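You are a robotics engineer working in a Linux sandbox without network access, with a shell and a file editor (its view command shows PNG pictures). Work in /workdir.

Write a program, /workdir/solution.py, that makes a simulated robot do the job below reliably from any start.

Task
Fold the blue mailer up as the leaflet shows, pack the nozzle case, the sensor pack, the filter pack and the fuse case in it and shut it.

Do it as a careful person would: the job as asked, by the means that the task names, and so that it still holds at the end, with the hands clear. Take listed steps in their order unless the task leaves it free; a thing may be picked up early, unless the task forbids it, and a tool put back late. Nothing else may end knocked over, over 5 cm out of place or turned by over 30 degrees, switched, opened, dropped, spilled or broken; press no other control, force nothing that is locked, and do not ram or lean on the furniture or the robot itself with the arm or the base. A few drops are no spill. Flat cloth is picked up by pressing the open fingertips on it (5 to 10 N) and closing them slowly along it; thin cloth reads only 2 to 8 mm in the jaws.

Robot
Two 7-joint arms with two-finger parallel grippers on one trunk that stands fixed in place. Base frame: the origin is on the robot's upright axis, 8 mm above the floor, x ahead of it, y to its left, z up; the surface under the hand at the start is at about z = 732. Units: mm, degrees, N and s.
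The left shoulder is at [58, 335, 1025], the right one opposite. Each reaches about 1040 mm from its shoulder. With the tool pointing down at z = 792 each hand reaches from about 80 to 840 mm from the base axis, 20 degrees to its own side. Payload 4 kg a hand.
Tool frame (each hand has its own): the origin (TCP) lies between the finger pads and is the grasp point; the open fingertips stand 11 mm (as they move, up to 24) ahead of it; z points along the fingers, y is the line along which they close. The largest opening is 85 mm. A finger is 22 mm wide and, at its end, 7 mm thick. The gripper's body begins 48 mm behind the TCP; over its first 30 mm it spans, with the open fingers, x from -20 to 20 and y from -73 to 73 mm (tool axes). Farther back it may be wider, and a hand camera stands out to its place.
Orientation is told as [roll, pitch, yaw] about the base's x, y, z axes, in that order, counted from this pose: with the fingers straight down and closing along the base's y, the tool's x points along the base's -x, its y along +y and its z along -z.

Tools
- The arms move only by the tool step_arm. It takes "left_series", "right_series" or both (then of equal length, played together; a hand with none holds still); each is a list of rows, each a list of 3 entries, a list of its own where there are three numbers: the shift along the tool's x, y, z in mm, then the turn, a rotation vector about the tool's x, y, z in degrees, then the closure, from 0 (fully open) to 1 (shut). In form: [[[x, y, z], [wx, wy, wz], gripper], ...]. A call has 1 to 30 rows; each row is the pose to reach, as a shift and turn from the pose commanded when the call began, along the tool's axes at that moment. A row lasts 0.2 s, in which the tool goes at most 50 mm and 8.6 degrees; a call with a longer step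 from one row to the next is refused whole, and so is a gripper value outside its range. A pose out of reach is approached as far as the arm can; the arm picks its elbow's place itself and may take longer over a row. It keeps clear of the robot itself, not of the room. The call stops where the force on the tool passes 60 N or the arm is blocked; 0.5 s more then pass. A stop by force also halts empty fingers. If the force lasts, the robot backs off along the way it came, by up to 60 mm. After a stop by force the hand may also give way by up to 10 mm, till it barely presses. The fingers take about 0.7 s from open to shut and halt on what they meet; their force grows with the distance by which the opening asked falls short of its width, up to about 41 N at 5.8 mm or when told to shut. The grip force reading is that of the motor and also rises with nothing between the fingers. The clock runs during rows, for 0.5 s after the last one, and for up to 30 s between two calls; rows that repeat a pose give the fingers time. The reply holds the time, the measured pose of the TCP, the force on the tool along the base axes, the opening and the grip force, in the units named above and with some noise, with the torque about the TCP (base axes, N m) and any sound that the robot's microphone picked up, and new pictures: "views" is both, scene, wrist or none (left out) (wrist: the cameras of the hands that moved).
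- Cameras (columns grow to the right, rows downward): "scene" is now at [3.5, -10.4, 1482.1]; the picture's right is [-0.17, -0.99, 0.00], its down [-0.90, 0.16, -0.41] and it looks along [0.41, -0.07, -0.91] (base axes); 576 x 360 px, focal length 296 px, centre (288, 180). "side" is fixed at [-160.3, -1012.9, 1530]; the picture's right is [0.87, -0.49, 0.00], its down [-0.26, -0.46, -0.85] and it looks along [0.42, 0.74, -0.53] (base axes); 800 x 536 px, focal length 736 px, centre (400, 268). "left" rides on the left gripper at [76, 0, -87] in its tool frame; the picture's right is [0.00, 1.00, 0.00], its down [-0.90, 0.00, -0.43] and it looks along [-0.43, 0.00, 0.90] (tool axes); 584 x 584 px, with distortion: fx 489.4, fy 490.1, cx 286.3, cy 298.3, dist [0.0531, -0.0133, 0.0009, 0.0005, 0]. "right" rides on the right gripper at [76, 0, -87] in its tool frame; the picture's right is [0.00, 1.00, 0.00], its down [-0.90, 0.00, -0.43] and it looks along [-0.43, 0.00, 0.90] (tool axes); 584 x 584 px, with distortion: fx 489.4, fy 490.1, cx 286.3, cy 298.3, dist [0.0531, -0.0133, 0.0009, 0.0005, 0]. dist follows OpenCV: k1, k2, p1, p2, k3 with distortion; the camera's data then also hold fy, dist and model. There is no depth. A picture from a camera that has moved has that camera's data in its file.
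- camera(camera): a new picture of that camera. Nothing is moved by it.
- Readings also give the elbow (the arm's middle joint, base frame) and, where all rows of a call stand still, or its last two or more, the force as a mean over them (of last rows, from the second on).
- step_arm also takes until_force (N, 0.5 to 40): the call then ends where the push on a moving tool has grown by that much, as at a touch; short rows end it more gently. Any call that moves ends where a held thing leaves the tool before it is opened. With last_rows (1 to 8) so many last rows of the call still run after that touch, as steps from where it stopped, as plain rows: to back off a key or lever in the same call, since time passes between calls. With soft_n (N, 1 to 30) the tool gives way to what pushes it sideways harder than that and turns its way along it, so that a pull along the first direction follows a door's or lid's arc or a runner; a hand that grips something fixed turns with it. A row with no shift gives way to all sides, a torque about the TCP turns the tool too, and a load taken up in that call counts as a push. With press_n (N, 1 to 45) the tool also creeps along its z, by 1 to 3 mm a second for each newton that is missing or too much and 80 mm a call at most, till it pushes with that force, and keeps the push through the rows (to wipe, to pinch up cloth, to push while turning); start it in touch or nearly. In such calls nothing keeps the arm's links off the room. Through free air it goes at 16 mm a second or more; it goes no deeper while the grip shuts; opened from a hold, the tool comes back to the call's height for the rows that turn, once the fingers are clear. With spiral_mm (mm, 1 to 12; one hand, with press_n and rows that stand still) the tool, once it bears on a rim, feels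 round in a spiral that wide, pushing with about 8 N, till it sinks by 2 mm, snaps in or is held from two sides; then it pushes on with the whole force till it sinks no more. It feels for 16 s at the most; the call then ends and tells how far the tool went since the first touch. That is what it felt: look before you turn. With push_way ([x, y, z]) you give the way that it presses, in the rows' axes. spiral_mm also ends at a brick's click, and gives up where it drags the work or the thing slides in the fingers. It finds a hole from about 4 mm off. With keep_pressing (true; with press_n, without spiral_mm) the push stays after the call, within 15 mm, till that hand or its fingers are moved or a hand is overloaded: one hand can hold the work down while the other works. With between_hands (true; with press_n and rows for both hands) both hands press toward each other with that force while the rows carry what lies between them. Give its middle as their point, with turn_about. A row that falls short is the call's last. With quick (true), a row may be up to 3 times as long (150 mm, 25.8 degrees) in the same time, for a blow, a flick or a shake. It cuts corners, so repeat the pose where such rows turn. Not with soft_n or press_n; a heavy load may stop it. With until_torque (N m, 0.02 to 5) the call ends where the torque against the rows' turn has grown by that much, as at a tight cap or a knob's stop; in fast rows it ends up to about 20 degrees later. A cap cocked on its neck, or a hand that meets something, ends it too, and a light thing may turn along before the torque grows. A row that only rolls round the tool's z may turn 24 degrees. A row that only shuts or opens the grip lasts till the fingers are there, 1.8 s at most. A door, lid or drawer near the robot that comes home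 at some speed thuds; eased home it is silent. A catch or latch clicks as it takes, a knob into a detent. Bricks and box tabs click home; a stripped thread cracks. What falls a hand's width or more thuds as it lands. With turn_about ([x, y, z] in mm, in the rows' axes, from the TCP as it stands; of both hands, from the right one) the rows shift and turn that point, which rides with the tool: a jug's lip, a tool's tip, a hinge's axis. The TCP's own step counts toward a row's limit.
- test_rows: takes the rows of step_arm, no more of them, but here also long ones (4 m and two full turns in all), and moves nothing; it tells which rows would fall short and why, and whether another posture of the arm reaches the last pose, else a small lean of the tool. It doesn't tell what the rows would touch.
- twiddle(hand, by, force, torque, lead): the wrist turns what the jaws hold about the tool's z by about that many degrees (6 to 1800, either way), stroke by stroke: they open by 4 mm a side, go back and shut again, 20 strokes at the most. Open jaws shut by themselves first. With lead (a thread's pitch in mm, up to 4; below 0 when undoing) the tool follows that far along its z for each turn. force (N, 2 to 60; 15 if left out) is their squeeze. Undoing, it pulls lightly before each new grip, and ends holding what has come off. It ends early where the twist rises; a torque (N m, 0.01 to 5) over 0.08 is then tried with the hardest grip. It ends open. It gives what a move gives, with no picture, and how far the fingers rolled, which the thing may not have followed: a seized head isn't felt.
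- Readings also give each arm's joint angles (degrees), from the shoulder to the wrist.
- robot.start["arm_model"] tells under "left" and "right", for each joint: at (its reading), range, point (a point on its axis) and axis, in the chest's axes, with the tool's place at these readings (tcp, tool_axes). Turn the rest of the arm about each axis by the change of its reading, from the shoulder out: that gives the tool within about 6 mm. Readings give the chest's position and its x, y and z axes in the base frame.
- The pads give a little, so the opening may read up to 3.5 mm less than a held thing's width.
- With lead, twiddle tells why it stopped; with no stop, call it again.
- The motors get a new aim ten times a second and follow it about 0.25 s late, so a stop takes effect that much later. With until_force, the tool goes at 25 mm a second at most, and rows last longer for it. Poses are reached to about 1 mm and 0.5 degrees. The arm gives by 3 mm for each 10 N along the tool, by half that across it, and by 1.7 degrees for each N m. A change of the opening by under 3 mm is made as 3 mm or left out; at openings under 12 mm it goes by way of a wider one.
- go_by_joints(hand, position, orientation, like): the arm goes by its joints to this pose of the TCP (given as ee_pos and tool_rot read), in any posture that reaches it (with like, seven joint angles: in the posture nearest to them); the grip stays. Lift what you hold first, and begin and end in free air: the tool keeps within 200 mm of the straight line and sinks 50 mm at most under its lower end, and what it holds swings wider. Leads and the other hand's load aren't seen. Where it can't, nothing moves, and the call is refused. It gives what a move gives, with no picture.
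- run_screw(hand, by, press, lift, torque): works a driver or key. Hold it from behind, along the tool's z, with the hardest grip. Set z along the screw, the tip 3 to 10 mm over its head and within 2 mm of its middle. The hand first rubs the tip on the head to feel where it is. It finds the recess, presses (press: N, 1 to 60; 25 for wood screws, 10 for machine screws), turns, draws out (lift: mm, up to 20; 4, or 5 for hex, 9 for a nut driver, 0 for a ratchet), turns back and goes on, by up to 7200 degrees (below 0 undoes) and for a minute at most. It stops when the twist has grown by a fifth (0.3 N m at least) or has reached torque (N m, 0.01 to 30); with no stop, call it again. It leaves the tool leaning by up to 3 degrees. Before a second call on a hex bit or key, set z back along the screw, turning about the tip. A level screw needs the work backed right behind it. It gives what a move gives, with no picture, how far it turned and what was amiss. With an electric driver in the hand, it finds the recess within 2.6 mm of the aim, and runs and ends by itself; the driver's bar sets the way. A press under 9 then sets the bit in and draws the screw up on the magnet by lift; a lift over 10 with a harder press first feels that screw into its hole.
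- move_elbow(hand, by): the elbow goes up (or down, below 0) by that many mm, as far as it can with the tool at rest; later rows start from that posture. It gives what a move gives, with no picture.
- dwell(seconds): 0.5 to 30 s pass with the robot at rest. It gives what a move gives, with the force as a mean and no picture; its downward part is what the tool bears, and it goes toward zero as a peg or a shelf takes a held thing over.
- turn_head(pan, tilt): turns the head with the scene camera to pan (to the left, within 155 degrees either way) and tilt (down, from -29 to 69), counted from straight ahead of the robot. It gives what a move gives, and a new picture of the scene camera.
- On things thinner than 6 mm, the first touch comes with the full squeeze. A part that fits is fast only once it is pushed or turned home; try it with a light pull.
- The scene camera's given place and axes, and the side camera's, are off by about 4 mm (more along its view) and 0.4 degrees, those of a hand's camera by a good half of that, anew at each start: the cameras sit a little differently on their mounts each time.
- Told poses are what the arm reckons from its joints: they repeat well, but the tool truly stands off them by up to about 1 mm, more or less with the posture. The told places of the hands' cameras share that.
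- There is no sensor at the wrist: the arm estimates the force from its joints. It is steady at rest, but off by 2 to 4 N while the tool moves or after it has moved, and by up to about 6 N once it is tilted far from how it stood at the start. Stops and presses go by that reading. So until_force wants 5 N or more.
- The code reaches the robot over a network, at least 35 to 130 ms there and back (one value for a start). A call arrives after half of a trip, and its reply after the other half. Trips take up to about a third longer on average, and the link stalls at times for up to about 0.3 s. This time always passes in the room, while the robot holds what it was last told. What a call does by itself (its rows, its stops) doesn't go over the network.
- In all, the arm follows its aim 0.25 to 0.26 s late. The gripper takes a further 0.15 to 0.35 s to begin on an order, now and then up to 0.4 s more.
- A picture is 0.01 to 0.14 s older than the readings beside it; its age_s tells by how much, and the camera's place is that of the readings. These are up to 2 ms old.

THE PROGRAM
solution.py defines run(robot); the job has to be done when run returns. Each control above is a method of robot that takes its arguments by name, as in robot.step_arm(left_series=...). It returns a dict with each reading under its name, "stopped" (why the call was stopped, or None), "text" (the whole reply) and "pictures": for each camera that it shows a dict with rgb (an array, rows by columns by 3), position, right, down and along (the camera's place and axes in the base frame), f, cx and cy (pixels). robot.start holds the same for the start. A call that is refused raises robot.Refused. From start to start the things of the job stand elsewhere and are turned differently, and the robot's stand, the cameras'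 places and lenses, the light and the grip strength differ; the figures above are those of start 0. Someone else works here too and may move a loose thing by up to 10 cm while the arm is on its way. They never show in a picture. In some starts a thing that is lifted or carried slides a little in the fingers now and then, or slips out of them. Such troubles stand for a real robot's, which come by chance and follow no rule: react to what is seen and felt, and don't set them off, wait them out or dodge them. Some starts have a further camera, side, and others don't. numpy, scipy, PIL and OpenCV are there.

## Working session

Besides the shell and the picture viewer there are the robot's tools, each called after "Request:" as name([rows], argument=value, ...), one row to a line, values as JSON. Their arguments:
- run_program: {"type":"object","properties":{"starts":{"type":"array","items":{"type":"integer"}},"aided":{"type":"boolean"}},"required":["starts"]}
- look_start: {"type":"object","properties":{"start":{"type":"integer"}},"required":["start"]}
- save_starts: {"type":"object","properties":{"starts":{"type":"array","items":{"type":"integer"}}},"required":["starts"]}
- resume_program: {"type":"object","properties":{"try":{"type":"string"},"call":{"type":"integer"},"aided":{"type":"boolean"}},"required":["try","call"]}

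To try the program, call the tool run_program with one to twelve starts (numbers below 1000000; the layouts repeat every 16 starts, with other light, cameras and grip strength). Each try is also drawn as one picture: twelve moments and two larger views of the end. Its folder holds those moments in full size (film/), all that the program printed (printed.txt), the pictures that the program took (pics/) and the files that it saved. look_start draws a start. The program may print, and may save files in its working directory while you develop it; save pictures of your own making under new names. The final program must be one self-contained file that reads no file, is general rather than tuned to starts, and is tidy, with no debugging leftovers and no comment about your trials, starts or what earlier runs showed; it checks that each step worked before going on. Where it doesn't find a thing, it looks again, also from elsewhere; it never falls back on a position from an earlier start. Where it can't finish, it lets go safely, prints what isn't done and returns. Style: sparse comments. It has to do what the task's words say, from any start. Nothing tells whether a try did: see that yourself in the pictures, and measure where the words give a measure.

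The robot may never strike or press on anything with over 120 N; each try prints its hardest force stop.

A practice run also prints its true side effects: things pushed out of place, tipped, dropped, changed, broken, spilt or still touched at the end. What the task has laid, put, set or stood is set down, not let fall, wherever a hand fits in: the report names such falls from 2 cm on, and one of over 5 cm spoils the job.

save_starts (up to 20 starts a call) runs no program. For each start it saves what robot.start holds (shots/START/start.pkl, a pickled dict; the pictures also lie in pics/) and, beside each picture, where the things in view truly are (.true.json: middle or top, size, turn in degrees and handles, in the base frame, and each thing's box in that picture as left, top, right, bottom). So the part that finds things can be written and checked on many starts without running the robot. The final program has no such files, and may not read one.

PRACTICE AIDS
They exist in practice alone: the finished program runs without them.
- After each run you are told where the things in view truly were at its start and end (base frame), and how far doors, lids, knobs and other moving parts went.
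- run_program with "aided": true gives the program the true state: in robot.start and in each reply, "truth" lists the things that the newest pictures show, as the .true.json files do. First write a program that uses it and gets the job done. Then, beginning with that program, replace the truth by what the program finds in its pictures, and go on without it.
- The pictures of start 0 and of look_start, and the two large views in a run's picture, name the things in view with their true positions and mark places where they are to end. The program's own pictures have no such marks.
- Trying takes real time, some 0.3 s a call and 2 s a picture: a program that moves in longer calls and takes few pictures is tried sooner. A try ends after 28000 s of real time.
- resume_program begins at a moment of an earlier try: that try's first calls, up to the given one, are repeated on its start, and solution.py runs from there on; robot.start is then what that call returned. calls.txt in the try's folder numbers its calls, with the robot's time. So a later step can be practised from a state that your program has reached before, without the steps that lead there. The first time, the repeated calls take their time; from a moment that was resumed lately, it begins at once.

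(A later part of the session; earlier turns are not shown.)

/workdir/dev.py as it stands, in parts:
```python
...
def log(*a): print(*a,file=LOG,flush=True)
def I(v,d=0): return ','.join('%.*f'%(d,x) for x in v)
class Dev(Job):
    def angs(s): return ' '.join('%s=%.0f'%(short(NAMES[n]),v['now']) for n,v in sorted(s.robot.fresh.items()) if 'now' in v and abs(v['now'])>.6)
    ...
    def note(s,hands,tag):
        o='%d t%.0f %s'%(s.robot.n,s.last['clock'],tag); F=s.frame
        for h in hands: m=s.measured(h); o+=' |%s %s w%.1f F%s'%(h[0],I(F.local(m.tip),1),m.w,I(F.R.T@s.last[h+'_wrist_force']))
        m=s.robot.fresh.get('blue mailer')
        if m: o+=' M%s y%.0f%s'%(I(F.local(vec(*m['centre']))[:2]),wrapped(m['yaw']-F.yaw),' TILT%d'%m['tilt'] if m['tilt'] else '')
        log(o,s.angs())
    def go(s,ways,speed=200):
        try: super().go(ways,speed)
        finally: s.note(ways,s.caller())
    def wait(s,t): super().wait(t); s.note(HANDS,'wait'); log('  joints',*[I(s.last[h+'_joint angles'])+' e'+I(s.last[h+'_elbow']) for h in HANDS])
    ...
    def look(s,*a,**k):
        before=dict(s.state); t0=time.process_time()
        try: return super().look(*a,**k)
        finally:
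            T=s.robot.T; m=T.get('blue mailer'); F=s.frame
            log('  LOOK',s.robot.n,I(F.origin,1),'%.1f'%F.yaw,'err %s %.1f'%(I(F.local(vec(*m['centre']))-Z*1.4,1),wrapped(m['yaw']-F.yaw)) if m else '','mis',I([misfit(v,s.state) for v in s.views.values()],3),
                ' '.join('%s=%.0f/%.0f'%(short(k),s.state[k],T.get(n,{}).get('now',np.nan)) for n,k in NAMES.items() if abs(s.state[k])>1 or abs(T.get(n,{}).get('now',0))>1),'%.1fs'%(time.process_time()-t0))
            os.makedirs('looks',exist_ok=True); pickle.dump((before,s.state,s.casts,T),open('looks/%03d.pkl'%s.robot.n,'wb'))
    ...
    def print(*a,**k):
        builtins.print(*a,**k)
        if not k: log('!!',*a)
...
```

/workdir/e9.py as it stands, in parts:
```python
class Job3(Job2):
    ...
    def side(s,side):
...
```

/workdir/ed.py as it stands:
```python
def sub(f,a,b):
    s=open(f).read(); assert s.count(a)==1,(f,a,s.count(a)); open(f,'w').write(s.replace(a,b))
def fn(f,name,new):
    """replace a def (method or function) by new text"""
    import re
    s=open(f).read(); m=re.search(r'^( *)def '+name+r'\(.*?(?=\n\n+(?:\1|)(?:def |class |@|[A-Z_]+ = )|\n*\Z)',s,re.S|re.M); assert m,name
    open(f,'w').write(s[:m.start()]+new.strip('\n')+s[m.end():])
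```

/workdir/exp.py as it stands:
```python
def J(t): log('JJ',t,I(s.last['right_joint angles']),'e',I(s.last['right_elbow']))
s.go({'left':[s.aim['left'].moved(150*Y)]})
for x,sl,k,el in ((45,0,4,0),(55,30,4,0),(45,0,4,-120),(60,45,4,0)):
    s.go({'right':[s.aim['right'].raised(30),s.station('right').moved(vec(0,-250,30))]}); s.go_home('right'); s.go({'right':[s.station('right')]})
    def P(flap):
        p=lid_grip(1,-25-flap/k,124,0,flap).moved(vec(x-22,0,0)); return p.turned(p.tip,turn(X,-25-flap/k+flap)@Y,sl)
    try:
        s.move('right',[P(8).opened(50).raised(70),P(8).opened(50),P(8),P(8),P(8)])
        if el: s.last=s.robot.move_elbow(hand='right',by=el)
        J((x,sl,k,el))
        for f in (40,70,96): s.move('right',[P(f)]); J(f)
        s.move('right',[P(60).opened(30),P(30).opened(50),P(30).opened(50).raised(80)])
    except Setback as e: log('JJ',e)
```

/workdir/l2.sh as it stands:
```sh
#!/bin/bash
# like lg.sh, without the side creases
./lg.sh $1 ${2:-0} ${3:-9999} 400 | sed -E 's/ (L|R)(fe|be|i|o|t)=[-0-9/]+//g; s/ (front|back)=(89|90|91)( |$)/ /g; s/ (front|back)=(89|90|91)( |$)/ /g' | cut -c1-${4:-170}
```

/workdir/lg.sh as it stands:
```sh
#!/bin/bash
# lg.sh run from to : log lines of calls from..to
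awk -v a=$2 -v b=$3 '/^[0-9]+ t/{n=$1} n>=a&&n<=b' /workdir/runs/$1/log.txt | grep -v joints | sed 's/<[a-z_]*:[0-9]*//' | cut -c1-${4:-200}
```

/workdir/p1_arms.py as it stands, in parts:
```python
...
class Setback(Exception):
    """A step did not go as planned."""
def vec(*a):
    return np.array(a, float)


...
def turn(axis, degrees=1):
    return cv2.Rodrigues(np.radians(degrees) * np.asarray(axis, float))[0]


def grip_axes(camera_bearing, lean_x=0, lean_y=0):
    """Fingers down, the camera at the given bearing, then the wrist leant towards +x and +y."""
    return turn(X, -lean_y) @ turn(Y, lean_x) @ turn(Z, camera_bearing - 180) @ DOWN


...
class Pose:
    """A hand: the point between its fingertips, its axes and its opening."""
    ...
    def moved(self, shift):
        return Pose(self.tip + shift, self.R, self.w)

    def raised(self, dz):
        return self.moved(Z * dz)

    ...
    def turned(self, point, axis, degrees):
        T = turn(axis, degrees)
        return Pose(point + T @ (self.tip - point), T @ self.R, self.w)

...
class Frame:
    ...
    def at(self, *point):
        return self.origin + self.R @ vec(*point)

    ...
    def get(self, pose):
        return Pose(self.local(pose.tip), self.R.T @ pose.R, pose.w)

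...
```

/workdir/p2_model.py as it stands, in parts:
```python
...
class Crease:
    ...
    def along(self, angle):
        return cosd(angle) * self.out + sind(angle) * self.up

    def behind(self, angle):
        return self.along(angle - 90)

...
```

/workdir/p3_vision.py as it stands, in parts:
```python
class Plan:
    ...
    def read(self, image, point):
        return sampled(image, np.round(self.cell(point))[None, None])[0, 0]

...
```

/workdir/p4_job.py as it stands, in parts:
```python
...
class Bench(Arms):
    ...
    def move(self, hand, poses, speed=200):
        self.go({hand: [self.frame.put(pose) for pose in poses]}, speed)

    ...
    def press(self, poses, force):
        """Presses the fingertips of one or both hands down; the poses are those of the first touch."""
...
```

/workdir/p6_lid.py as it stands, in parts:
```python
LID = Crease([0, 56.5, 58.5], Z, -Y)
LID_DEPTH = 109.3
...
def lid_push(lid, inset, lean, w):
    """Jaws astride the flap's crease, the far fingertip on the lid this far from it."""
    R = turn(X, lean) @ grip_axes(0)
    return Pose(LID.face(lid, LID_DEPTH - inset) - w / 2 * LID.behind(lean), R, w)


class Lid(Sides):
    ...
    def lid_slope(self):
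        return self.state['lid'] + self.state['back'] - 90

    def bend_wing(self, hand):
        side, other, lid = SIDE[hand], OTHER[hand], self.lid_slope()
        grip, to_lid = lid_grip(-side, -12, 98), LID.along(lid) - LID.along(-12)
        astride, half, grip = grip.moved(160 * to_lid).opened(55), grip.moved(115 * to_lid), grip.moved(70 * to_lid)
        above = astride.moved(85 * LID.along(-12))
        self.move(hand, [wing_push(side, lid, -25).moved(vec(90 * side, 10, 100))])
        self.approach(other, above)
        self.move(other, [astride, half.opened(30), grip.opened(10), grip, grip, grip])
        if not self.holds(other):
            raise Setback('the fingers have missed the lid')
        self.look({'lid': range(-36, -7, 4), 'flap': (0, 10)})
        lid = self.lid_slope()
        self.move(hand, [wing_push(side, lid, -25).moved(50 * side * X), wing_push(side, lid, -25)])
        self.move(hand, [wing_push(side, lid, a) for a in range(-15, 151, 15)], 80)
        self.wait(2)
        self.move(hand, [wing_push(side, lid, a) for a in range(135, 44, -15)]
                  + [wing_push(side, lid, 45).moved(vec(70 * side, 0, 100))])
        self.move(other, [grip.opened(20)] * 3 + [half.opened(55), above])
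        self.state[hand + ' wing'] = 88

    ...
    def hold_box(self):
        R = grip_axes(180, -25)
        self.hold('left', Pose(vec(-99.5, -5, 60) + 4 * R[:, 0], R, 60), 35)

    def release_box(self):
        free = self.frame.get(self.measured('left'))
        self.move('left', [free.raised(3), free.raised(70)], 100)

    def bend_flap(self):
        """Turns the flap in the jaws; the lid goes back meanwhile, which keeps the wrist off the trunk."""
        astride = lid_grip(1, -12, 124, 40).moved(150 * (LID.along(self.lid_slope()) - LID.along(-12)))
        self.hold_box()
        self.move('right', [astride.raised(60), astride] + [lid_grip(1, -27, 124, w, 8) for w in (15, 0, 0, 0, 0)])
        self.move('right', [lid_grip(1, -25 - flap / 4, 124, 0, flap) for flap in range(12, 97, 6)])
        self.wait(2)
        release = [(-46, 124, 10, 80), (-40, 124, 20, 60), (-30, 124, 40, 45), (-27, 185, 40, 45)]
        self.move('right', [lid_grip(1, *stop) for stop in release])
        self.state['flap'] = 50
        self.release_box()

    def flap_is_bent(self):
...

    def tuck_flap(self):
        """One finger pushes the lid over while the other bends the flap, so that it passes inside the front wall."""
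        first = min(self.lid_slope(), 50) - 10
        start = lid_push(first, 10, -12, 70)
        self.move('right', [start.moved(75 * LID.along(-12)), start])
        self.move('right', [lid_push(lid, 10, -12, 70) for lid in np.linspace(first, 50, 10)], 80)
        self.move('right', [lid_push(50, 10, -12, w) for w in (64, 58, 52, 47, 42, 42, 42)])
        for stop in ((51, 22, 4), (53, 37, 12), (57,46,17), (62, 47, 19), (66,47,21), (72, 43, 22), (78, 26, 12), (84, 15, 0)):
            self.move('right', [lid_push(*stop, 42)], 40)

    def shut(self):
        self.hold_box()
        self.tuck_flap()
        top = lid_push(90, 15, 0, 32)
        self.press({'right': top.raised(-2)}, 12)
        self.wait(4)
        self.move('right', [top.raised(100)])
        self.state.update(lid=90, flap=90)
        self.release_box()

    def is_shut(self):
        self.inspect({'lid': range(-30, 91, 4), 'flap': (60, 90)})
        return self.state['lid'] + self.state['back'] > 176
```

```bash
cd /workdir && rm exp.py && python3 - <<'E'
from ed import *
fn('p6_lid.py','lid_grip','''
def lid_grip(x, lid, height, w=0, lean=0):
    """Jaws astride the lid, this far up from its crease, with the camera on the outer side."""
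    return Pose(LID.point + x * X + height * LID.along(lid), turn(X, lid) @ grip_axes(180 * (x < 0), lean), w)


def flap_grip(lid, flap, w, height=124):
    """Jaws astride the bent flap. The wrist leans outwards, which keeps the elbow away from the head."""
    return lid_grip(42, lid, height, w, 26).turned(LID.point + LID_DEPTH * LID.along(lid), X, flap)
''')
sub('p6_lid.py','lid_grip(-side, -12, 98)','lid_grip(-22 * side, -12, 98)')
fn('p6_lid.py','bend_flap','''
    def bend_flap(self):
        astride = flap_grip(-12, 0, 40).moved(150 * (LID.along(self.lid_slope()) - LID.along(-12)))
        self.hold_box()
        self.move('right', [astride.moved(vec(30, 0, 60)), astride] + [flap_grip(-27, 8, w) for w in (15, 0, 0, 0, 0)])
        self.move('right', [flap_grip(-26 - flap / 8, flap, 0) for flap in range(12, 97, 6)])
        self.wait(2)
        self.move('right', [flap_grip(-36, 80, 10), flap_grip(-32, 60, 20), flap_grip(-27, 45, 40),
                            flap_grip(-27, 45, 40, 190)])
        self.state['flap'] = 50
        self.release_box()
''')
fn('p6_lid.py','tuck_flap','''
    def tuck_flap(self):
        """One finger pushes the lid over while the other bends the flap, so that it passes inside the front wall."""
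        first = min(self.lid_slope(), 50)
        start = lid_push(first, 10, -12, 70).moved(12 * LID.behind(first))
        self.move('right', [start.moved(65 * LID.along(-12)), start])
        self.move('right', [lid_push(lid, 10, -12, 70) for lid in np.linspace(first, 50, 10)], 80)
        self.move('right', [lid_push(50, 10, -12, w) for w in (64, 58, 52, 47, 42, 42, 42)])
        way = [(51, 22, 4, 42), (53, 37, 12, 42), (57, 45, 17, 42), (62, 46, 19, 42), (67, 45, 20, 42), (74, 40, 18, 42),
               (79, 36, 12, 50), (83, 34, 5, 60), (86, 32, 0, 64)]
        self.move('right', [lid_push(*stop) for stop in way], 40)
        self.wait(2)
        self.move('right', [self.at('right').raised(50)], 100)
        self.state.update(lid=82, flap=96)
        self.look({'lid': range(-30, 91, 6), 'flap': (45, 60, 100)})
''')
fn('p6_lid.py','shut','''
    def shut(self):
        self.hold_box()
        if self.state['lid'] < 68:
            self.tuck_flap()
        if self.state['lid'] < 68:
            raise Setback('the flap has missed the inside of the front wall')
        top = Pose([0, -35, 58], grip_axes(0), 0)
        self.move('right', [top.raised(55)] * 4)
        self.move('right', [top.raised(5)], 40)
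        self.press({'right': top}, 12)
        self.wait(4)
        self.move('right', [top.raised(100)])
        self.state.update(lid=90, flap=90)
        self.release_box()
''')
sub('dev.py',"        log(o,s.angs())","        log(o,s.angs())\n        for h in hands:\n            if np.hypot(*s.last[h+'_elbow'][:2])<230: log('    >> ELBOW',s.robot.n,h,I(s.last[h+'_elbow']))")
E
cat > sm.sh <<'E'
#!/bin/bash
# summary of runs: troubles and fold results
for r in "$@"; do r=${r#runs/}; echo "## $r"; grep -E '^!!|>>|HOME|MISSED|SLIDE' runs/$r/log.txt | grep -v '!! tries' | cut -c1-150 | sed 's/; the commanded pose.*//'
python3 - $r <<'P'
import sys,re
L=open('/workdir/runs/%s/log.txt'%sys.argv[1]).read().split('\n'); last=''; o=[]
K={2:['front'],3:['front','back','lid'],4:['Lfe','Lbe'],5:['Rfe','Rbe'],8:['Lw'],9:['Rw'],10:['flap','lid']}
for l in L:
    if 'LOOK' in l: last=l
    m=re.match(r'== CHECKPOINT (\d+)',l)
    if m: o+=[x for k in K.get(int(m[1]),[]) for x in re.findall(r' (%s=\S+)'%k,last)]
print(' '.join(o))
P
done
E
chmod +x sm.sh; python3 lint.py | grep -v "unused local"; ./b.sh
```

```text
unused globals set()
undefined self. set()
unused attrs set()
long 16 lines 1482
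```

Request:
run_program(starts=[12,0,1,2], aided=true)

```text
start 12: the program ran to its end; ended at 689 s after 459 calls; force stops 0; side effects: none; picture: runs/063_start12/film.png
truly, at the start (base frame, mm): blue mailer middle [523.0, 98.0, 734.0], turned 107.0 degrees; nozzle case middle [352.0, 352.0, 741.0], turned 169.0 degrees; blue mailer inside top [520.0, 96.0, 736.0], turned 107.0 degrees; sensor pack middle [491.0, 456.0, 741.0], turned 135.0 degrees; filter pack middle [368.0, -182.0, 741.0], turned -10.0 degrees; fuse case middle [450.0, -196.0, 741.0], turned -168.0 degrees; blue mailer right inner wall middle [469.0, 280.0, 734.0], turned to 0.0 degrees (shut 90.0, open 0.0); blue mailer right wall top middle [478.0, 250.0, 734.0], turned to 0.0 degrees (shut 90.0, open 0.0); blue mailer right front ear middle [569.0, 236.0, 734.0], turned to -0.0 degrees (shut 90.0, open 0.0); blue mailer right outer wall middle [487.0, 219.0, 734.0], turned to -0.0 degrees (shut 90.0, open 0.0); blue mailer left lid wing middle [392.0, -54.0, 734.0], turned to 0.0 degrees (shut 90.0, open 0.0); blue mailer lid middle [362.0, 49.0, 734.0], turned to -0.0 degrees (shut 90.0, open 0.0); blue mailer left back ear middle [477.0, -41.0, 734.0], turned to 0.0 degrees (shut 90.0, open 0.0); blue mailer tuck flap middle [286.0, 27.0, 734.0], turned to -0.0 degrees (shut 90.0, open 0.0); blue mailer right back ear middle [409.0, 188.0, 734.0], turned to 0.0 degrees (shut 90.0, open 0.0); blue mailer back wall middle [442.0, 73.0, 734.0], turned to -0.0 degrees (shut 90.0, open 0.0)
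truly, at the end (base frame, mm): blue mailer middle [423.0, 6.0, 734.0], turned -92.0 degrees; nozzle case middle [429.0, 65.0, 744.0], turned -2.0 degrees; blue mailer inside top [427.0, 6.0, 736.0], turned -92.0 degrees; sensor pack middle [422.0, -56.0, 744.0], turned -4.0 degrees; filter pack middle [446.0, 1.0, 744.0], turned 88.0 degrees; fuse case middle [403.0, 2.0, 744.0], turned -92.0 degrees; blue mailer left wall top middle [426.0, 101.0, 791.0], turned to 91.7 degrees (shut 90.0, open 0.0); blue mailer right wall top middle [420.0, -89.0, 791.0], turned to 93.3 degrees (shut 90.0, open 0.0); blue mailer left lid wing middle [426.0, 93.0, 768.0], turned to 88.9 degrees (shut 90.0, open 0.0); blue mailer left outer wall middle [426.0, 104.0, 763.0], turned to 89.5 degrees (shut 90.0, open 0.0); blue mailer right lid wing middle [420.0, -81.0, 768.0], turned to 88.9 degrees (shut 90.0, open 0.0); blue mailer left inner wall middle [426.0, 97.0, 763.0], turned to 87.6 degrees (shut 90.0, open 0.0); blue mailer left front ear middle [394.0, 102.0, 762.0], turned to 89.5 degrees (shut 90.0, open 0.0); blue mailer right outer wall middle [420.0, -92.0, 763.0], turned to 89.5 degrees (shut 90.0, open 0.0); blue mailer right inner wall middle [420.0, -85.0, 763.0], turned to 85.9 degrees (shut 90.0, open 0.0); blue mailer right front ear middle [388.0, -88.0, 762.0], turned to 89.5 degrees (shut 90.0, open 0.0)
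truly, parts that move: blue mailer right inner wall turns from 90 (shut) to 0 (open) degrees: 0 at the start, 0 to 103.9 on the way, 85.9 at the end; blue mailer right wall top turns from 90 (shut) to 0 (open) degrees: 0 at the start, 0 to 98.1 on the way, 93.3 at the end; blue mailer right front ear turns from 90 (shut) to 0 (open) degrees: -0 at the start, -19.4 to 162.3 on the way, 89.5 at the end; blue mailer right outer wall turns from 90 (shut) to 0 (open) degrees: -0 at the start, -0 to 90.4 on the way, 89.5 at the end; blue mailer left lid wing turns from 90 (shut) to 0 (open) degrees: 0 at the start, 0 to 154.4 on the way, 88.9 at the end; blue mailer lid turns from 90 (shut) to 0 (open) degrees: -0 at the start, -68.9 to 91.5 on the way, 91.5 at the end; blue mailer left back ear turns from 90 (shut) to 0 (open) degrees: 0 at the start, -75.5 to 158.3 on the way, 89.5 at the end; blue mailer tuck flap turns from 90 (shut) to 0 (open) degrees: -0 at the start, -0 to 95.9 on the way, 88 at the end
tries 0:1@33 1:1@110 2:1@134 3:1@165 4:1@187 5:1@224 6:1@253 7:1@270 8:1@287 9:1@305 10:1@334 11:1@370 12:1@398 13:1@426 14:1@459

start 0: the program ran to its end; ended at 690 s after 396 calls; force stops 0; side effects: none; picture: runs/063_start0/film.png
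truly, at the start (base frame, mm): blue mailer middle [467.0, 47.0, 733.0], turned 112.0 degrees; nozzle case middle [592.0, 216.0, 740.0], turned -11.0 degrees; blue mailer inside top [463.0, 45.0, 735.0], turned 112.0 degrees; sensor pack middle [393.0, 386.0, 740.0], turned 128.0 degrees; filter pack middle [273.0, -236.0, 740.0], turned 61.0 degrees; fuse case middle [281.0, -355.0, 740.0], turned 57.0 degrees; blue mailer left inner wall middle [540.0, -129.0, 733.0], turned to 0.0 degrees (shut 90.0, open 0.0); blue mailer right front ear middle [499.0, 190.0, 733.0], turned to -0.0 degrees (shut 90.0, open 0.0); blue mailer left wall top middle [528.0, -100.0, 733.0], turned to 0.0 degrees (shut 90.0, open 0.0); blue mailer left outer wall middle [515.0, -70.0, 733.0], turned to -0.0 degrees (shut 90.0, open 0.0); blue mailer left back ear middle [435.0, -96.0, 733.0], turned to 0.0 degrees (shut 90.0, open 0.0); blue mailer right inner wall middle [394.0, 223.0, 733.0], turned to 0.0 degrees (shut 90.0, open 0.0); blue mailer right wall top middle [406.0, 194.0, 733.0], turned to 0.0 degrees (shut 90.0, open 0.0); blue mailer right outer wall middle [418.0, 164.0, 733.0], turned to -0.0 degrees (shut 90.0, open 0.0); blue mailer left front ear middle [590.0, -32.0, 733.0], turned to -0.0 degrees (shut 90.0, open 0.0); blue mailer left lid wing middle [352.0, -117.0, 733.0], turned to 0.0 degrees (shut 90.0, open 0.0)
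truly, at the end (base frame, mm): blue mailer middle [443.0, 2.0, 733.0], turned -90.0 degrees; nozzle case middle [628.0, 282.0, 740.0], turned -11.0 degrees; blue mailer inside top [447.0, 2.0, 735.0], turned -90.0 degrees; sensor pack middle [393.0, 386.0, 740.0], turned 128.0 degrees; filter pack middle [273.0, -236.0, 740.0], turned 61.0 degrees; fuse case middle [281.0, -355.0, 740.0], turned 57.0 degrees; blue mailer right lid wing middle [541.0, -105.0, 834.0], turned to 0.1 degrees (shut 90.0, open 0.0); blue mailer left lid wing middle [539.0, 111.0, 834.0], turned to 0.1 degrees (shut 90.0, open 0.0); blue mailer left inner wall middle [441.0, 150.0, 781.0], turned to 14.0 degrees (shut 90.0, open 0.0); blue mailer right front ear middle [409.0, -93.0, 763.0], turned to 90.0 degrees (shut 90.0, open 0.0); blue mailer left front ear middle [407.0, 97.0, 763.0], turned to 89.0 degrees (shut 90.0, open 0.0); blue mailer left wall top middle [441.0, 156.0, 750.0], turned to 74.9 degrees (shut 90.0, open 0.0); blue mailer right back ear middle [478.0, -93.0, 763.0], turned to 90.0 degrees (shut 90.0, open 0.0); blue mailer left back ear middle [477.0, 97.0, 763.0], turned to 89.4 degrees (shut 90.0, open 0.0); blue mailer left outer wall middle [442.0, 128.0, 740.0], turned to 13.0 degrees (shut 90.0, open 0.0); blue mailer tuck flap middle [588.0, 3.0, 896.0], turned to 1.0 degrees (shut 90.0, open 0.0)
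truly, parts that move: blue mailer left inner wall turns from 90 (shut) to 0 (open) degrees: 0 at the start, 0 to 113.7 on the way, 14 at the end; blue mailer right front ear turns from 90 (shut) to 0 (open) degrees: -0 at the start, -20.4 to 161.7 on the way, 90 at the end; blue mailer left wall top turns from 90 (shut) to 0 (open) degrees: 0 at the start, 0 to 104.1 on the way, 74.9 at the end; blue mailer left outer wall turns from 90 (shut) to 0 (open) degrees: -0 at the start, -0 to 90.4 on the way, 13 at the end; blue mailer left back ear turns from 90 (shut) to 0 (open) degrees: 0 at the start, -58.6 to 160.3 on the way, 89.4 at the end; blue mailer right inner wall turns from 90 (shut) to 0 (open) degrees: 0 at the start, 0 to 0 on the way, -0 at the end; blue mailer right wall top turns from 90 (shut) to 0 (open) degrees: 0 at the start, 0 to 0 on the way, 0 at the end; blue mailer right outer wall turns from 90 (shut) to 0 (open) degrees: -0 at the start, -0 to 1.4 on the way, 0.5 at the end
Setback: the fingers find nothing to press on
Setback: the fingers find nothing to press on
Setback: the fingers find nothing to press on
Setback: the fingers find nothing to press on
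Setback: the fingers find nothing to press on
FAILED lock the left side
tries 0:1@33 1:1@108 2:1@132 3:1@166 4:1@187 5:6@397

start 1: the program ran to its end; ended at 673 s after 397 calls; force stops 0; side effects: none; picture: runs/063_start1/film.png
truly, at the start (base frame, mm): blue mailer middle [376.0, -106.0, 743.0], turned -56.0 degrees; nozzle case middle [346.0, 289.0, 749.0], turned -134.0 degrees; blue mailer inside top [380.0, -104.0, 744.0], turned -56.0 degrees; sensor pack middle [596.0, 182.0, 750.0], turned -180.0 degrees; filter pack middle [285.0, -460.0, 749.0], turned 57.0 degrees; fuse case middle [288.0, -335.0, 749.0], turned 86.0 degrees; blue mailer right inner wall middle [483.0, -264.0, 743.0], turned to 0.0 degrees (shut 90.0, open 0.0); blue mailer tuck flap middle [582.0, 33.0, 743.0], turned to -0.0 degrees (shut 90.0, open 0.0); blue mailer right wall top middle [465.0, -238.0, 743.0], turned to 0.0 degrees (shut 90.0, open 0.0); blue mailer left lid wing middle [457.0, 78.0, 743.0], turned to 0.0 degrees (shut 90.0, open 0.0); blue mailer lid middle [516.0, -12.0, 743.0], turned to -0.0 degrees (shut 90.0, open 0.0); blue mailer right outer wall middle [447.0, -211.0, 743.0], turned to -0.0 degrees (shut 90.0, open 0.0); blue mailer right front ear middle [374.0, -252.0, 743.0], turned to -0.0 degrees (shut 90.0, open 0.0); blue mailer left back ear middle [379.0, 40.0, 743.0], turned to 0.0 degrees (shut 90.0, open 0.0); blue mailer right back ear middle [513.0, -158.0, 743.0], turned to 0.0 degrees (shut 90.0, open 0.0); blue mailer back wall middle [447.0, -58.0, 743.0], turned to -0.0 degrees (shut 90.0, open 0.0)
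truly, at the end (base frame, mm): blue mailer middle [442.0, 2.0, 743.0], turned -90.0 degrees; nozzle case middle [346.0, 289.0, 749.0], turned -134.0 degrees; blue mailer inside top [446.0, 2.0, 744.0], turned -90.0 degrees; sensor pack middle [640.0, 274.0, 750.0], turned 180.0 degrees; filter pack middle [285.0, -460.0, 749.0], turned 57.0 degrees; fuse case middle [288.0, -335.0, 749.0], turned 86.0 degrees; blue mailer right lid wing middle [539.0, -105.0, 843.0], turned to 0.1 degrees (shut 90.0, open 0.0); blue mailer left lid wing middle [538.0, 111.0, 843.0], turned to 0.0 degrees (shut 90.0, open 0.0); blue mailer left inner wall middle [441.0, 150.0, 790.0], turned to 15.5 degrees (shut 90.0, open 0.0); blue mailer right front ear middle [408.0, -93.0, 772.0], turned to 90.2 degrees (shut 90.0, open 0.0); blue mailer left front ear middle [407.0, 98.0, 772.0], turned to 87.5 degrees (shut 90.0, open 0.0); blue mailer left wall top middle [441.0, 156.0, 759.0], turned to 74.9 degrees (shut 90.0, open 0.0); blue mailer right back ear middle [477.0, -92.0, 772.0], turned to 90.1 degrees (shut 90.0, open 0.0); blue mailer left back ear middle [476.0, 98.0, 772.0], turned to 87.7 degrees (shut 90.0, open 0.0); blue mailer left outer wall middle [441.0, 129.0, 749.0], turned to 13.0 degrees (shut 90.0, open 0.0); blue mailer tuck flap middle [587.0, 3.0, 905.0], turned to 1.0 degrees (shut 90.0, open 0.0)
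truly, parts that move: blue mailer right inner wall turns from 90 (shut) to 0 (open) degrees: 0 at the start, 0 to 0 on the way, -0 at the end; blue mailer tuck flap turns from 90 (shut) to 0 (open) degrees: -0 at the start, -0 to 6.3 on the way, 1 at the end; blue mailer right wall top turns from 90 (shut) to 0 (open) degrees: 0 at the start, 0 to 0 on the way, -0 at the end; blue mailer left lid wing turns from 90 (shut) to 0 (open) degrees: 0 at the start, 0 to 0.1 on the way, 0 at the end; blue mailer lid turns from 90 (shut) to 0 (open) degrees: -0 at the start, -67.8 to 23 on the way, -32.8 at the end; blue mailer right outer wall turns from 90 (shut) to 0 (open) degrees: -0 at the start, -0 to 0.5 on the way, 0.1 at the end; blue mailer right front ear turns from 90 (shut) to 0 (open) degrees: -0 at the start, -22.2 to 163.2 on the way, 90.2 at the end; blue mailer left back ear turns from 90 (shut) to 0 (open) degrees: 0 at the start, -63.4 to 159.9 on the way, 87.7 at the end
Setback: the fingers find nothing to press on
Setback: the fingers find nothing to press on
Setback: the fingers find nothing to press on
Setback: the fingers find nothing to press on
Setback: the fingers find nothing to press on
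FAILED lock the left side
tries 0:1@33 1:1@108 2:1@132 3:1@163 4:1@185 5:6@398

start 2: the program ran to its end; ended at 630 s after 373 calls; force stops 0; side effects: none; picture: runs/063_start2/film.png
truly, at the start (base frame, mm): blue mailer middle [360.0, 19.0, 739.0], turned -87.0 degrees; nozzle case middle [252.0, 238.0, 746.0], turned 107.0 degrees; blue mailer inside top [364.0, 19.0, 741.0], turned -87.0 degrees; sensor pack middle [412.0, 265.0, 746.0], turned -176.0 degrees; filter pack middle [374.0, -448.0, 746.0], turned 138.0 degrees; fuse case middle [668.0, -231.0, 746.0], turned -166.0 degrees; blue mailer right back ear middle [450.0, -96.0, 739.0], turned to 0.0 degrees (shut 90.0, open 0.0); blue mailer right lid wing middle [535.0, -79.0, 739.0], turned to 0.0 degrees (shut 90.0, open 0.0); blue mailer right inner wall middle [371.0, -171.0, 739.0], turned to 0.0 degrees (shut 90.0, open 0.0); blue mailer right wall top middle [369.0, -140.0, 739.0], turned to 0.0 degrees (shut 90.0, open 0.0); blue mailer right outer wall middle [367.0, -108.0, 739.0], turned to -0.0 degrees (shut 90.0, open 0.0); blue mailer left back ear middle [437.0, 143.0, 739.0], turned to 0.0 degrees (shut 90.0, open 0.0); blue mailer left wall top middle [351.0, 177.0, 739.0], turned to 0.0 degrees (shut 90.0, open 0.0); blue mailer left outer wall middle [353.0, 146.0, 739.0], turned to -0.0 degrees (shut 90.0, open 0.0); blue mailer left inner wall middle [349.0, 209.0, 739.0], turned to 0.0 degrees (shut 90.0, open 0.0); blue mailer left lid wing middle [523.0, 136.0, 739.0], turned to 0.0 degrees (shut 90.0, open 0.0)
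truly, at the end (base frame, mm): blue mailer middle [441.0, -1.0, 739.0], turned -91.0 degrees; nozzle case middle [248.0, 304.0, 746.0], turned 108.0 degrees; blue mailer inside top [445.0, -1.0, 741.0], turned -91.0 degrees; sensor pack middle [432.0, 319.0, 746.0], turned -176.0 degrees; filter pack middle [374.0, -448.0, 746.0], turned 138.0 degrees; fuse case middle [668.0, -231.0, 746.0], turned -166.0 degrees; blue mailer right lid wing middle [508.0, -90.0, 855.0], turned to 88.6 degrees (shut 90.0, open 0.0); blue mailer left lid wing middle [511.0, 86.0, 855.0], turned to 86.4 degrees (shut 90.0, open 0.0); blue mailer left wall top middle [442.0, 94.0, 796.0], turned to 91.6 degrees (shut 90.0, open 0.0); blue mailer right wall top middle [440.0, -97.0, 796.0], turned to 93.1 degrees (shut 90.0, open 0.0); blue mailer tuck flap middle [547.0, -3.0, 913.0], turned to 52.2 degrees (shut 90.0, open 0.0); blue mailer left outer wall middle [442.0, 97.0, 768.0], turned to 89.5 degrees (shut 90.0, open 0.0); blue mailer right outer wall middle [440.0, -100.0, 768.0], turned to 89.5 degrees (shut 90.0, open 0.0); blue mailer left inner wall middle [442.0, 90.0, 768.0], turned to 87.7 degrees (shut 90.0, open 0.0); blue mailer right inner wall middle [440.0, -93.0, 768.0], turned to 86.2 degrees (shut 90.0, open 0.0); blue mailer left front ear middle [411.0, 94.0, 766.0], turned to 89.5 degrees (shut 90.0, open 0.0)
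truly, parts that move: blue mailer right back ear turns from 90 (shut) to 0 (open) degrees: 0 at the start, -79.2 to 158.3 on the way, 89.5 at the end; blue mailer right lid wing turns from 90 (shut) to 0 (open) degrees: 0 at the start, 0 to 159 on the way, 88.6 at the end; blue mailer right inner wall turns from 90 (shut) to 0 (open) degrees: 0 at the start, 0 to 106 on the way, 86.2 at the end; blue mailer right wall top turns from 90 (shut) to 0 (open) degrees: 0 at the start, 0 to 98.2 on the way, 93.1 at the end; blue mailer right outer wall turns from 90 (shut) to 0 (open) degrees: -0 at the start, -0 to 90.4 on the way, 89.5 at the end; blue mailer left back ear turns from 90 (shut) to 0 (open) degrees: 0 at the start, -77.1 to 157.2 on the way, 89.5 at the end; blue mailer left wall top turns from 90 (shut) to 0 (open) degrees: 0 at the start, 0 to 94 on the way, 91.6 at the end; blue mailer left outer wall turns from 90 (shut) to 0 (open) degrees: -0 at the start, -0 to 90.5 on the way, 89.5 at the end
Setback: a pose is out of reach
Setback: a pose is out of reach
Setback: a pose is out of reach
Setback: a pose is out of reach
Setback: a pose is out of reach
Setback: a pose is out of reach
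Setback: a pose is out of reach
Setback: a pose is out of reach
FAILED pack the nozzle case
tries 0:1@33 1:1@125 2:1@149 3:1@180 4:1@202 5:1@238 6:1@267 7:1@284 8:1@301 9:1@319 10:6@374
```

```bash
cd /workdir; ./sm.sh runs/063*
```

```text
## 063_start0
  HOME left -18,29,-36,88,18,68,158 -> -46,14,-29,104,7,64,15
  HOME right -3,33,-40,80,22,74,141 -> -44,14,-26,103,6,65,16
    >> 55 stopped in row 2 (right hand): the held thing left the tool
    >> 67 stopped in row 2 (left hand): the held thing left the tool
    >> 80 stopped in row 2 (left hand): the held thing left the tool
  HOME left 5,16,30,100,-16,70,-49 -> -46,14,-28,103,7,65,15
    >> ELBOW 175 right 210,-86,1332
    >> ELBOW 176 right 210,-86,1333
    >> 212 stopped in row 12 (left hand): the held thing left the tool
!! Setback: the fingers find nothing to press on
!! Setback: the fingers find nothing to press on
!! Setback: the fingers find nothing to press on
!! Setback: the fingers find nothing to press on
!! Setback: the fingers find nothing to press on
!! FAILED lock the left side
front=86/84 front=86/84 back=83/83 lid=-32/-32 Lfe=94/91 Lbe=95/91 Rfe=95/92 Rbe=96/90
## 063_start1
  HOME left 11,36,-30,70,17,79,141 -> -45,14,-27,104,7,64,15
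  HOME right 38,33,67,93,-32,75,-145 -> -46,14,-28,103,7,65,14
    >> 56 stopped in row 2 (left hand): the held thing left the tool
    >> 68 stopped in row 2 (left hand): the held thing left the tool
    >> 80 stopped in row 2 (left hand): the held thing left the tool
    >> ELBOW 151 left 172,53,1322
    >> ELBOW 152 left 172,53,1321
    >> ELBOW 173 right 195,-80,1335
    >> ELBOW 174 right 195,-80,1335
    >> 236 stopped in row 10 (left hand): the held thing left the tool
!! Setback: the fingers find nothing to press on
  HOME left 15,17,45,100,-20,73,-44 -> -45,14,-28,104,7,64,15
!! Setback: the fingers find nothing to press on
!! Setback: the fingers find nothing to press on
!! Setback: the fingers find nothing to press on
!! Setback: the fingers find nothing to press on
!! FAILED lock the left side
front=87/84 front=86/84 back=84/84 lid=-33/-33 Lfe=94/91 Lbe=94/92 Rfe=95/93 Rbe=96/92
## 063_start12
  HOME left 35,30,65,92,-28,76,-146 -> -45,14,-27,104,7,64,16
  HOME right 38,18,-7,85,2,78,135 -> -45,14,-27,104,7,64,15
    >> ELBOW 175 right 209,-85,1332
    >> ELBOW 176 right 209,-85,1332
    >> 215 heard: click, click
    >> 245 heard: click, click
  SLIDE 0.6 0.4,0.9,0.7 tilt 0
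  SLIDE 0.0 2.1,0.2,-1.4 tilt 1
  SLIDE -2.3 -0.5,-0.3,-2.2 tilt 0
  SLIDE -1.9 0.0,-0.0,-1.6 tilt 0
front=84/84 front=84/83 back=85/85 lid=-31/-34 Lfe=93/91 Lbe=95/91 Rfe=94/93 Rbe=93/91 Lw=89/86 Rw=89/86 flap=52/51 lid=-31/-31
## 063_start2
  HOME left 2,13,-27,86,6,81,151 -> -45,14,-28,104,7,64,15
  HOME right -21,34,-61,83,30,81,139 -> -45,14,-28,104,7,64,15
    >> 51 left hand out of reach, approached as far as the arm can: row 2 (row 2: joint 4 at its end (1 is at the shoulder); short by 17.0 mm and 0.0 
!! Setback: a pose is out of reach
    >> 60 left hand out of reach, approached as far as the arm can: row 2 (row 2: joint 4 at its end (1 is at the shoulder); short by 10.0 mm and 0.0 
!! Setback: a pose is out of reach
    >> 85 stopped in row 2 (left hand): the held thing left the tool
    >> 97 stopped in row 2 (left hand): the held thing left the tool
    >> ELBOW 168 left 209,91,1338
    >> ELBOW 169 left 209,91,1338
    >> ELBOW 190 right 204,-84,1335
    >> ELBOW 191 right 204,-84,1334
    >> 229 heard: click, click
    >> 259 heard: click, click
    >> 322 left hand out of reach, approached as far as the arm can: row 1 (row 1: joint 4 at its end (1 is at the shoulder); short by 19.0 mm and 0.0
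!! Setback: a pose is out of reach
    >> 331 left hand out of reach, approached as far as the arm can: row 1 (row 1: joint 4 at its end (1 is at the shoulder); short by 19.0 mm and 0.0
!! Setback: a pose is out of reach
    >> 340 left hand out of reach, approached as far as the arm can: row 1 (row 1: joint 4 at its end (1 is at the shoulder); short by 23.0 mm and 0.0
!! Setback: a pose is out of reach
    >> 349 left hand out of reach, approached as far as the arm can: row 1 (row 1: joint 4 at its end (1 is at the shoulder); short by 23.0 mm and 0.0
!! Setback: a pose is out of reach
    >> 358 left hand out of reach, approached as far as the arm can: row 1 (row 1: joint 4 at its end (1 is at the shoulder); short by 19.0 mm and 0.0
!! Setback: a pose is out of reach
    >> 367 left hand out of reach, approached as far as the arm can: row 1 (row 1: joint 4 at its end (1 is at the shoulder); short by 24.0 mm and 0.0
!! Setback: a pose is out of reach
!! FAILED pack the nozzle case
front=86/84 front=86/84 back=85/85 lid=-35/-35 Lfe=94/92 Lbe=94/90 Rfe=93/93 Rbe=94/91 Lw=92/86 Rw=91/89 flap=56/52 lid=-32/-32
```

```bash
cd /workdir; sed -i "s/grep -v '!! tries'/grep -vE '!! tries|row 2 .*left the tool|click, click' | tail -n +3/" sm.sh; f() { ./lg.sh $1 $2 $3 200 | grep -v -E "LOOK|SEE|approach|play" | sed -E 's/ (lid|flap|Rfe|Rbe)=[-0-9]+//g'; }; f 063_start0 188 221; grep -m1 -A0 "LOOK 22[0-9]" runs/063_start0/log.txt;  f 063_start0 232 246; echo; f 063_start1 194 213; echo;  f 063_start12 196 213
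```

```text
191 t308 hold_ears:5 |r 96.2,0.9,18.0 w2.8 F-2,1,0 M-0,-0 y0 back=77 front=75 Lbe=91
192 t308 press:2 |r 96.2,0.9,18.0 w2.8 F-2,0,0 M-0,-0 y0 back=77 front=75 Lbe=91
193 t310 press:6 |r 95.1,0.9,3.5 w3.2 F0,-3,7 M-0,-0 y0 back=92 front=91
194 t311 press:6 |r 95.1,0.9,3.5 w3.2 F1,-5,18 M-0,-0 y0 back=92 front=91
195 t311 press:6 |r 95.1,1.1,3.1 w3.2 F3,-8,29 M-0,-0 y0 back=92 front=92
196 t312 press:6 |r 94.9,1.1,2.6 w3.2 F4,-8,34 M-0,-0 y0 back=92 front=92
200 t315 lift_side:16 |l -236.8,0.9,69.3 w0.0 F0,-0,-1 M-0,-0 y0 back=92 front=92
201 t316 feel:2 |l -236.1,1.2,4.8 w0.0 F1,0,0 M-0,-0 y0 back=92 front=92
202 t317 feel:4 |l -236.1,0.6,0.2 w0.0 F-0,-3,11 M-0,-0 y0 back=92 front=92
203 t322 lift_side:20 |l -186.8,1.2,58.5 w0.0 F-5,-2,6 M-0,-0 y0 back=92 front=92 Li=18 Lt=56
204 t324 lift_side:21 |l -235.4,0.8,2.1 w0.0 F1,0,-1 M-0,-0 y0 back=92 front=92 Li=2 Lt=20
205 t326 lift_side:22 |l -188.6,1.5,26.7 w0.0 F0,-1,-1 M-0,-0 y0 back=92 front=92 Li=8 Lo=6 Lt=36
206 t327 lift_side:23 |l -164.7,1.1,55.0 w0.0 F-1,-2,-0 M-0,-0 y0 Lbe=91 Lfe=91 Li=10 Lo=27 Lt=45
207 t329 lift_side:24 |l -110.1,1.4,78.4 w0.0 F-1,-0,2 M-0,-0 y0 Lbe=91 Lfe=91 Li=10 Lo=68 Lt=46
208 t331 lift_side:25 |l -74.2,1.2,69.5 w0.0 F-0,0,2 M-0,-0 y0 Lbe=91 Lfe=91 Li=14 Lo=90 Lt=63
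209 t334 lift_side:26 |l -63.6,0.6,67.5 w0.0 F0,1,1 M-1,-0 y0 Lbe=91 Lfe=91 Li=14 Lo=89 Lt=71
210 t336 fold_side:11 |r 95.5,-0.1,4.2 w3.2 F-1,-0,-2 M1,-1 y-1 Lbe=91 Lfe=91 Li=14 Lo=89 Lt=72
211 t338 roll_side:4 |l -78.0,1.8,38.1 w46.5 F-1,1,2 M-0,-1 y-1 Lbe=91 Lfe=91 Li=52 Lo=89 Lt=73
    >> 212 stopped in row 12 (left hand): the held thing left the tool; the commanded pose is now the measured one
213 t343 roll_side:7 |l -96.4,0.7,19.1 w12.8 F-0,1,2 M-0,-2 y0 TILT1 Lbe=90 Lfe=90 Li=114 Lo=90 Lt=66 Ro=1
214 t347 roll_side:9 |l -93.0,-0.2,79.4 w0.0 F-0,1,-0 M-1,-1 y-1 Lbe=89 Lfe=89 Li=62 Lo=51 Lt=41 Ro=1
215 t348 press:2 |l -93.5,-1.4,66.0 w0.0 F1,-0,-1 M-1,-1 y-1 Lbe=89 Lfe=89 Li=70 Lo=50 Lt=45 Ro=1
216 t349 press:6 |l -93.0,-0.9,59.7 w0.0 F-4,-4,20 M-1,-1 y-1 Lbe=90 Lfe=90 Li=75 Lo=50 Lt=46 Ro=1
217 t350 press:6 |l -92.9,-0.9,59.6 w0.0 F-5,-5,25 M-1,-1 y-1 Lbe=91 Lfe=91 Li=77 Lo=50 Lt=45 Ro=1
218 t351 roll_side:11 |l -93.5,-0.3,122.0 w0.0 F0,0,-1 M-1,-1 y-1 back=91 front=91 Li=62 Lt=41 Ro=1
219 t355 fold_side:16 |r 95.6,-0.1,93.4 w30.0 F-1,-0,-3 M-0,-1 y-1 Lbe=91 Lfe=91 Li=62 Lo=50 Lt=41 Ro=1
221 t364 stand_by:2 |l -159.3,-11.6,229.5 w83.2 F-0,0,-1 |r 160.0,-9.0,228.8 w84.0 F-2,-1,-0 M-0,-1 y-1 Lbe=91 Lfe=91 Li=62 Lo=50 Lt=41
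  LOOK 224 444.5,-0.7,731.7 -90.8 err 0.3,-0.5,-0.1 -0.2 mis 0.002,0.050,0.008 front=86/91 back=83/91 lid=-31/-33 Lo=50/50 Lt=52/41 Li=60/62 Lfe=91/91 Lbe=91/91 Rfe=91/89 Rbe=90/90 0.4s
235 t383 gather_side:11 |l -124.6,-1.2,46.1 w40.5 F-4,-3,10 M-1,-1 y-0 Lbe=91 Lfe=91 Li=72 Lo=47 Lt=50 Ro=1
236 t385 gather_side:12 |l -81.1,-1.3,56.3 w55.5 F-1,-1,-1 M-1,0 y-0 Lbe=91 Lfe=91 Li=64 Lo=81 Lt=42 Ro=1
237 t386 fold_side:11 |r 95.4,0.3,8.2 w3.2 F-2,0,-0 M0,0 y-0 Lbe=91 Lfe=91 Li=64 Lo=80 Lt=42 Ro=1
238 t388 roll_side:4 |l -84.6,0.8,55.4 w48.8 F-13,-3,32 M4,1 y-0 Lbe=91 Lfe=91 Li=21 Lo=44 Lt=97 Ro=1
239 t392 roll_side:7 |l -96.3,-0.9,19.7 w8.5 F0,-0,3 M1,-1 y-0 Lbe=90 Lfe=90 Li=65 Lt=104
240 t397 roll_side:9 |l -92.6,-0.9,79.2 w0.0 F0,0,-1 M-1,-1 y-0 Lbe=91 Lfe=91 Li=14 Lo=22 Lt=75
241 t397 press:2 |l -93.7,-0.8,66.4 w0.0 F1,0,-1 M-1,-1 y-0 Lbe=91 Lfe=91 Li=14 Lo=22 Lt=75
242 t398 press:6 |l -93.9,-1.6,49.7 w0.0 F1,-1,-0 M-1,-1 y-0 Lbe=91 Lfe=91 Li=14 Lo=22 Lt=75
243 t399 press:6 |l -93.1,-0.7,44.2 w0.0 F-0,-1,0 M-1,-1 y-0 Lbe=91 Lfe=91 Li=14 Lo=22 Lt=75
244 t400 press:6 |l -91.8,-0.1,43.6 w0.0 F-1,-3,10 M-1,-1 y1 Lbe=93 Lfe=93 Li=14 Lo=22 Lt=75
245 t401 press:6 |l -90.5,-0.1,43.4 w0.0 F1,-4,20 M-1,-1 y1 Lbe=94 Lfe=94 Li=14 Lo=22 Lt=75
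!! Setback: the fingers find nothing to press on
246 t404 withdraw:8 |l -90.9,-1.9,154.2 w0.0 F1,0,-1 M-1,-1 y1 back=91 front=91 Li=14

194 t297 press:6 |r 94.5,-0.1,2.7 w3.1 F5,-8,34 M0,-0 y-0 back=91 front=92
198 t299 lift_side:16 |l -236.1,-0.2,70.1 w0.0 F1,1,-1 M-0,-0 y-0 back=92 front=92
199 t300 feel:2 |l -236.2,0.5,6.8 w0.0 F-1,1,0 M-0,-0 y-0 back=92 front=92
200 t301 feel:4 |l -236.0,-0.2,-0.1 w0.0 F-1,-3,7 M-0,-0 y-0 back=92 front=92
201 t306 lift_side:20 |l -185.6,-0.2,57.8 w0.0 F-0,3,-1 M-0,1 y-0 back=92 front=92 Li=17 Lo=9 Lt=47
202 t307 lift_side:21 |l -234.4,-0.7,3.5 w0.0 F-0,-0,1 M-0,1 y-0 back=92 front=92 Li=5 Lo=1 Lt=22
203 t310 lift_side:22 |l -189.0,0.5,27.5 w0.0 F-1,1,-2 M-0,1 y-0 back=92 front=92 Li=9 Lo=8 Lt=32
204 t312 lift_side:23 |l -165.3,-0.0,56.0 w0.0 F-1,3,-1 M-0,1 y-0 Lbe=92 Lfe=91 Li=11 Lo=29 Lt=39
205 t313 lift_side:24 |l -109.9,-0.6,80.0 w0.0 F0,1,-1 M-0,1 y-0 Lbe=92 Lfe=91 Li=11 Lo=71 Lt=37
206 t315 lift_side:25 |l -73.9,0.1,71.0 w0.0 F-2,1,2 M-0,1 y-0 Lbe=92 Lfe=91 Li=15 Lo=90 Lt=60
207 t318 lift_side:26 |l -62.8,-0.0,69.0 w0.0 F1,2,1 M-0,1 y-0 Lbe=92 Lfe=91 Li=14 Lo=90 Lt=68
208 t320 fold_side:11 |r 94.3,-0.2,3.8 w3.1 F-1,-1,-0 M1,1 y-0 Lbe=92 Lfe=91 Li=14 Lo=89 Lt=70
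209 t323 roll_side:4 |l -78.3,0.8,38.8 w45.6 F-0,-0,1 M-0,1 y-0 Lbe=92 Lfe=91 Li=41 Lo=90 Lt=80
210 t327 roll_side:7 |l -96.4,2.0,20.1 w13.9 F-1,1,6 M1,1 y-0 Lbe=90 Lfe=90 Li=107 Lo=90 Lt=73
211 t331 roll_side:9 |l -93.2,0.5,78.4 w0.0 F-0,1,-0 M-1,-0 y-0 Lbe=90 Lfe=89 Li=60 Lo=52 Lt=49
212 t332 press:2 |l -93.2,0.4,65.4 w0.0 F1,1,-0 M-1,-0 y-0 Lbe=90 Lfe=89 Li=63 Lo=51 Lt=52
213 t333 press:6 |l -93.2,0.9,59.3 w0.0 F-3,-4,20 M-1,1 y-0 Lbe=90 Lfe=90 Li=70 Lo=50 Lt=52

196 t318 press:6 |r 94.8,-0.8,2.0 w3.2 F8,-8,33 M0,-0 y-0 back=92 front=92
200 t320 lift_side:16 |l -236.4,-0.3,68.8 w0.0 F-0,-0,1 M0,-1 y-0 back=92 front=92
201 t321 feel:2 |l -236.4,-1.3,4.8 w0.0 F1,-0,0 M0,-1 y-0 back=92 front=92
202 t322 feel:4 |l -236.7,-0.4,-0.2 w0.0 F0,-1,8 M0,-1 y-0 back=92 front=92
203 t327 lift_side:20 |l -185.6,-0.6,56.7 w0.0 F-1,-0,0 M0,-1 y-0 back=92 front=92 Li=17 Lo=7 Lt=50
204 t328 lift_side:21 |l -235.2,-0.9,2.5 w0.0 F2,-1,-1 M0,-1 y-0 back=92 front=92 Li=6 Lo=1 Lt=23
205 t330 lift_side:22 |l -189.2,-0.8,26.7 w0.0 F1,1,-0 M-1,0 y-0 back=92 front=92 Li=9 Lo=8 Lt=32
206 t332 lift_side:23 |l -164.4,0.0,56.5 w0.0 F0,1,-4 M-1,0 y-0 Lbe=91 Lfe=91 Li=11 Lo=30 Lt=40
207 t333 lift_side:24 |l -110.3,-1.3,78.5 w0.0 F-1,1,2 M-1,0 y-0 Lbe=91 Lfe=91 Li=11 Lo=69 Lt=40
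208 t336 lift_side:25 |l -73.8,-0.9,69.7 w0.0 F2,0,2 M-1,0 y-0 Lbe=91 Lfe=91 Li=15 Lo=90 Lt=62
209 t339 lift_side:26 |l -63.1,-0.8,68.1 w0.0 F2,2,3 M-1,0 y-0 Lbe=91 Lfe=91 Li=15 Lo=89 Lt=69
210 t340 fold_side:11 |r 95.1,-2.3,3.1 w2.7 F1,-2,-1 M0,-1 y-0 Lbe=91 Lfe=91 Li=14 Lo=89 Lt=69
211 t342 roll_side:4 |l -78.9,-0.1,37.6 w45.9 F3,-0,4 M0,-1 y-0 Lbe=91 Lfe=91 Li=44 Lo=90 Lt=80
212 t347 roll_side:7 |l -97.7,0.4,17.8 w14.9 F1,-0,4 M-1,0 y-0 Lbe=90 Lfe=90 Li=106 Lo=90 Lt=74
213 t350 roll_side:9 |l -93.5,-0.7,77.8 w0.0 F1,1,0 M-1,-1 y-0 Lbe=90 Lfe=90 Li=104 Lo=90 Lt=76
```

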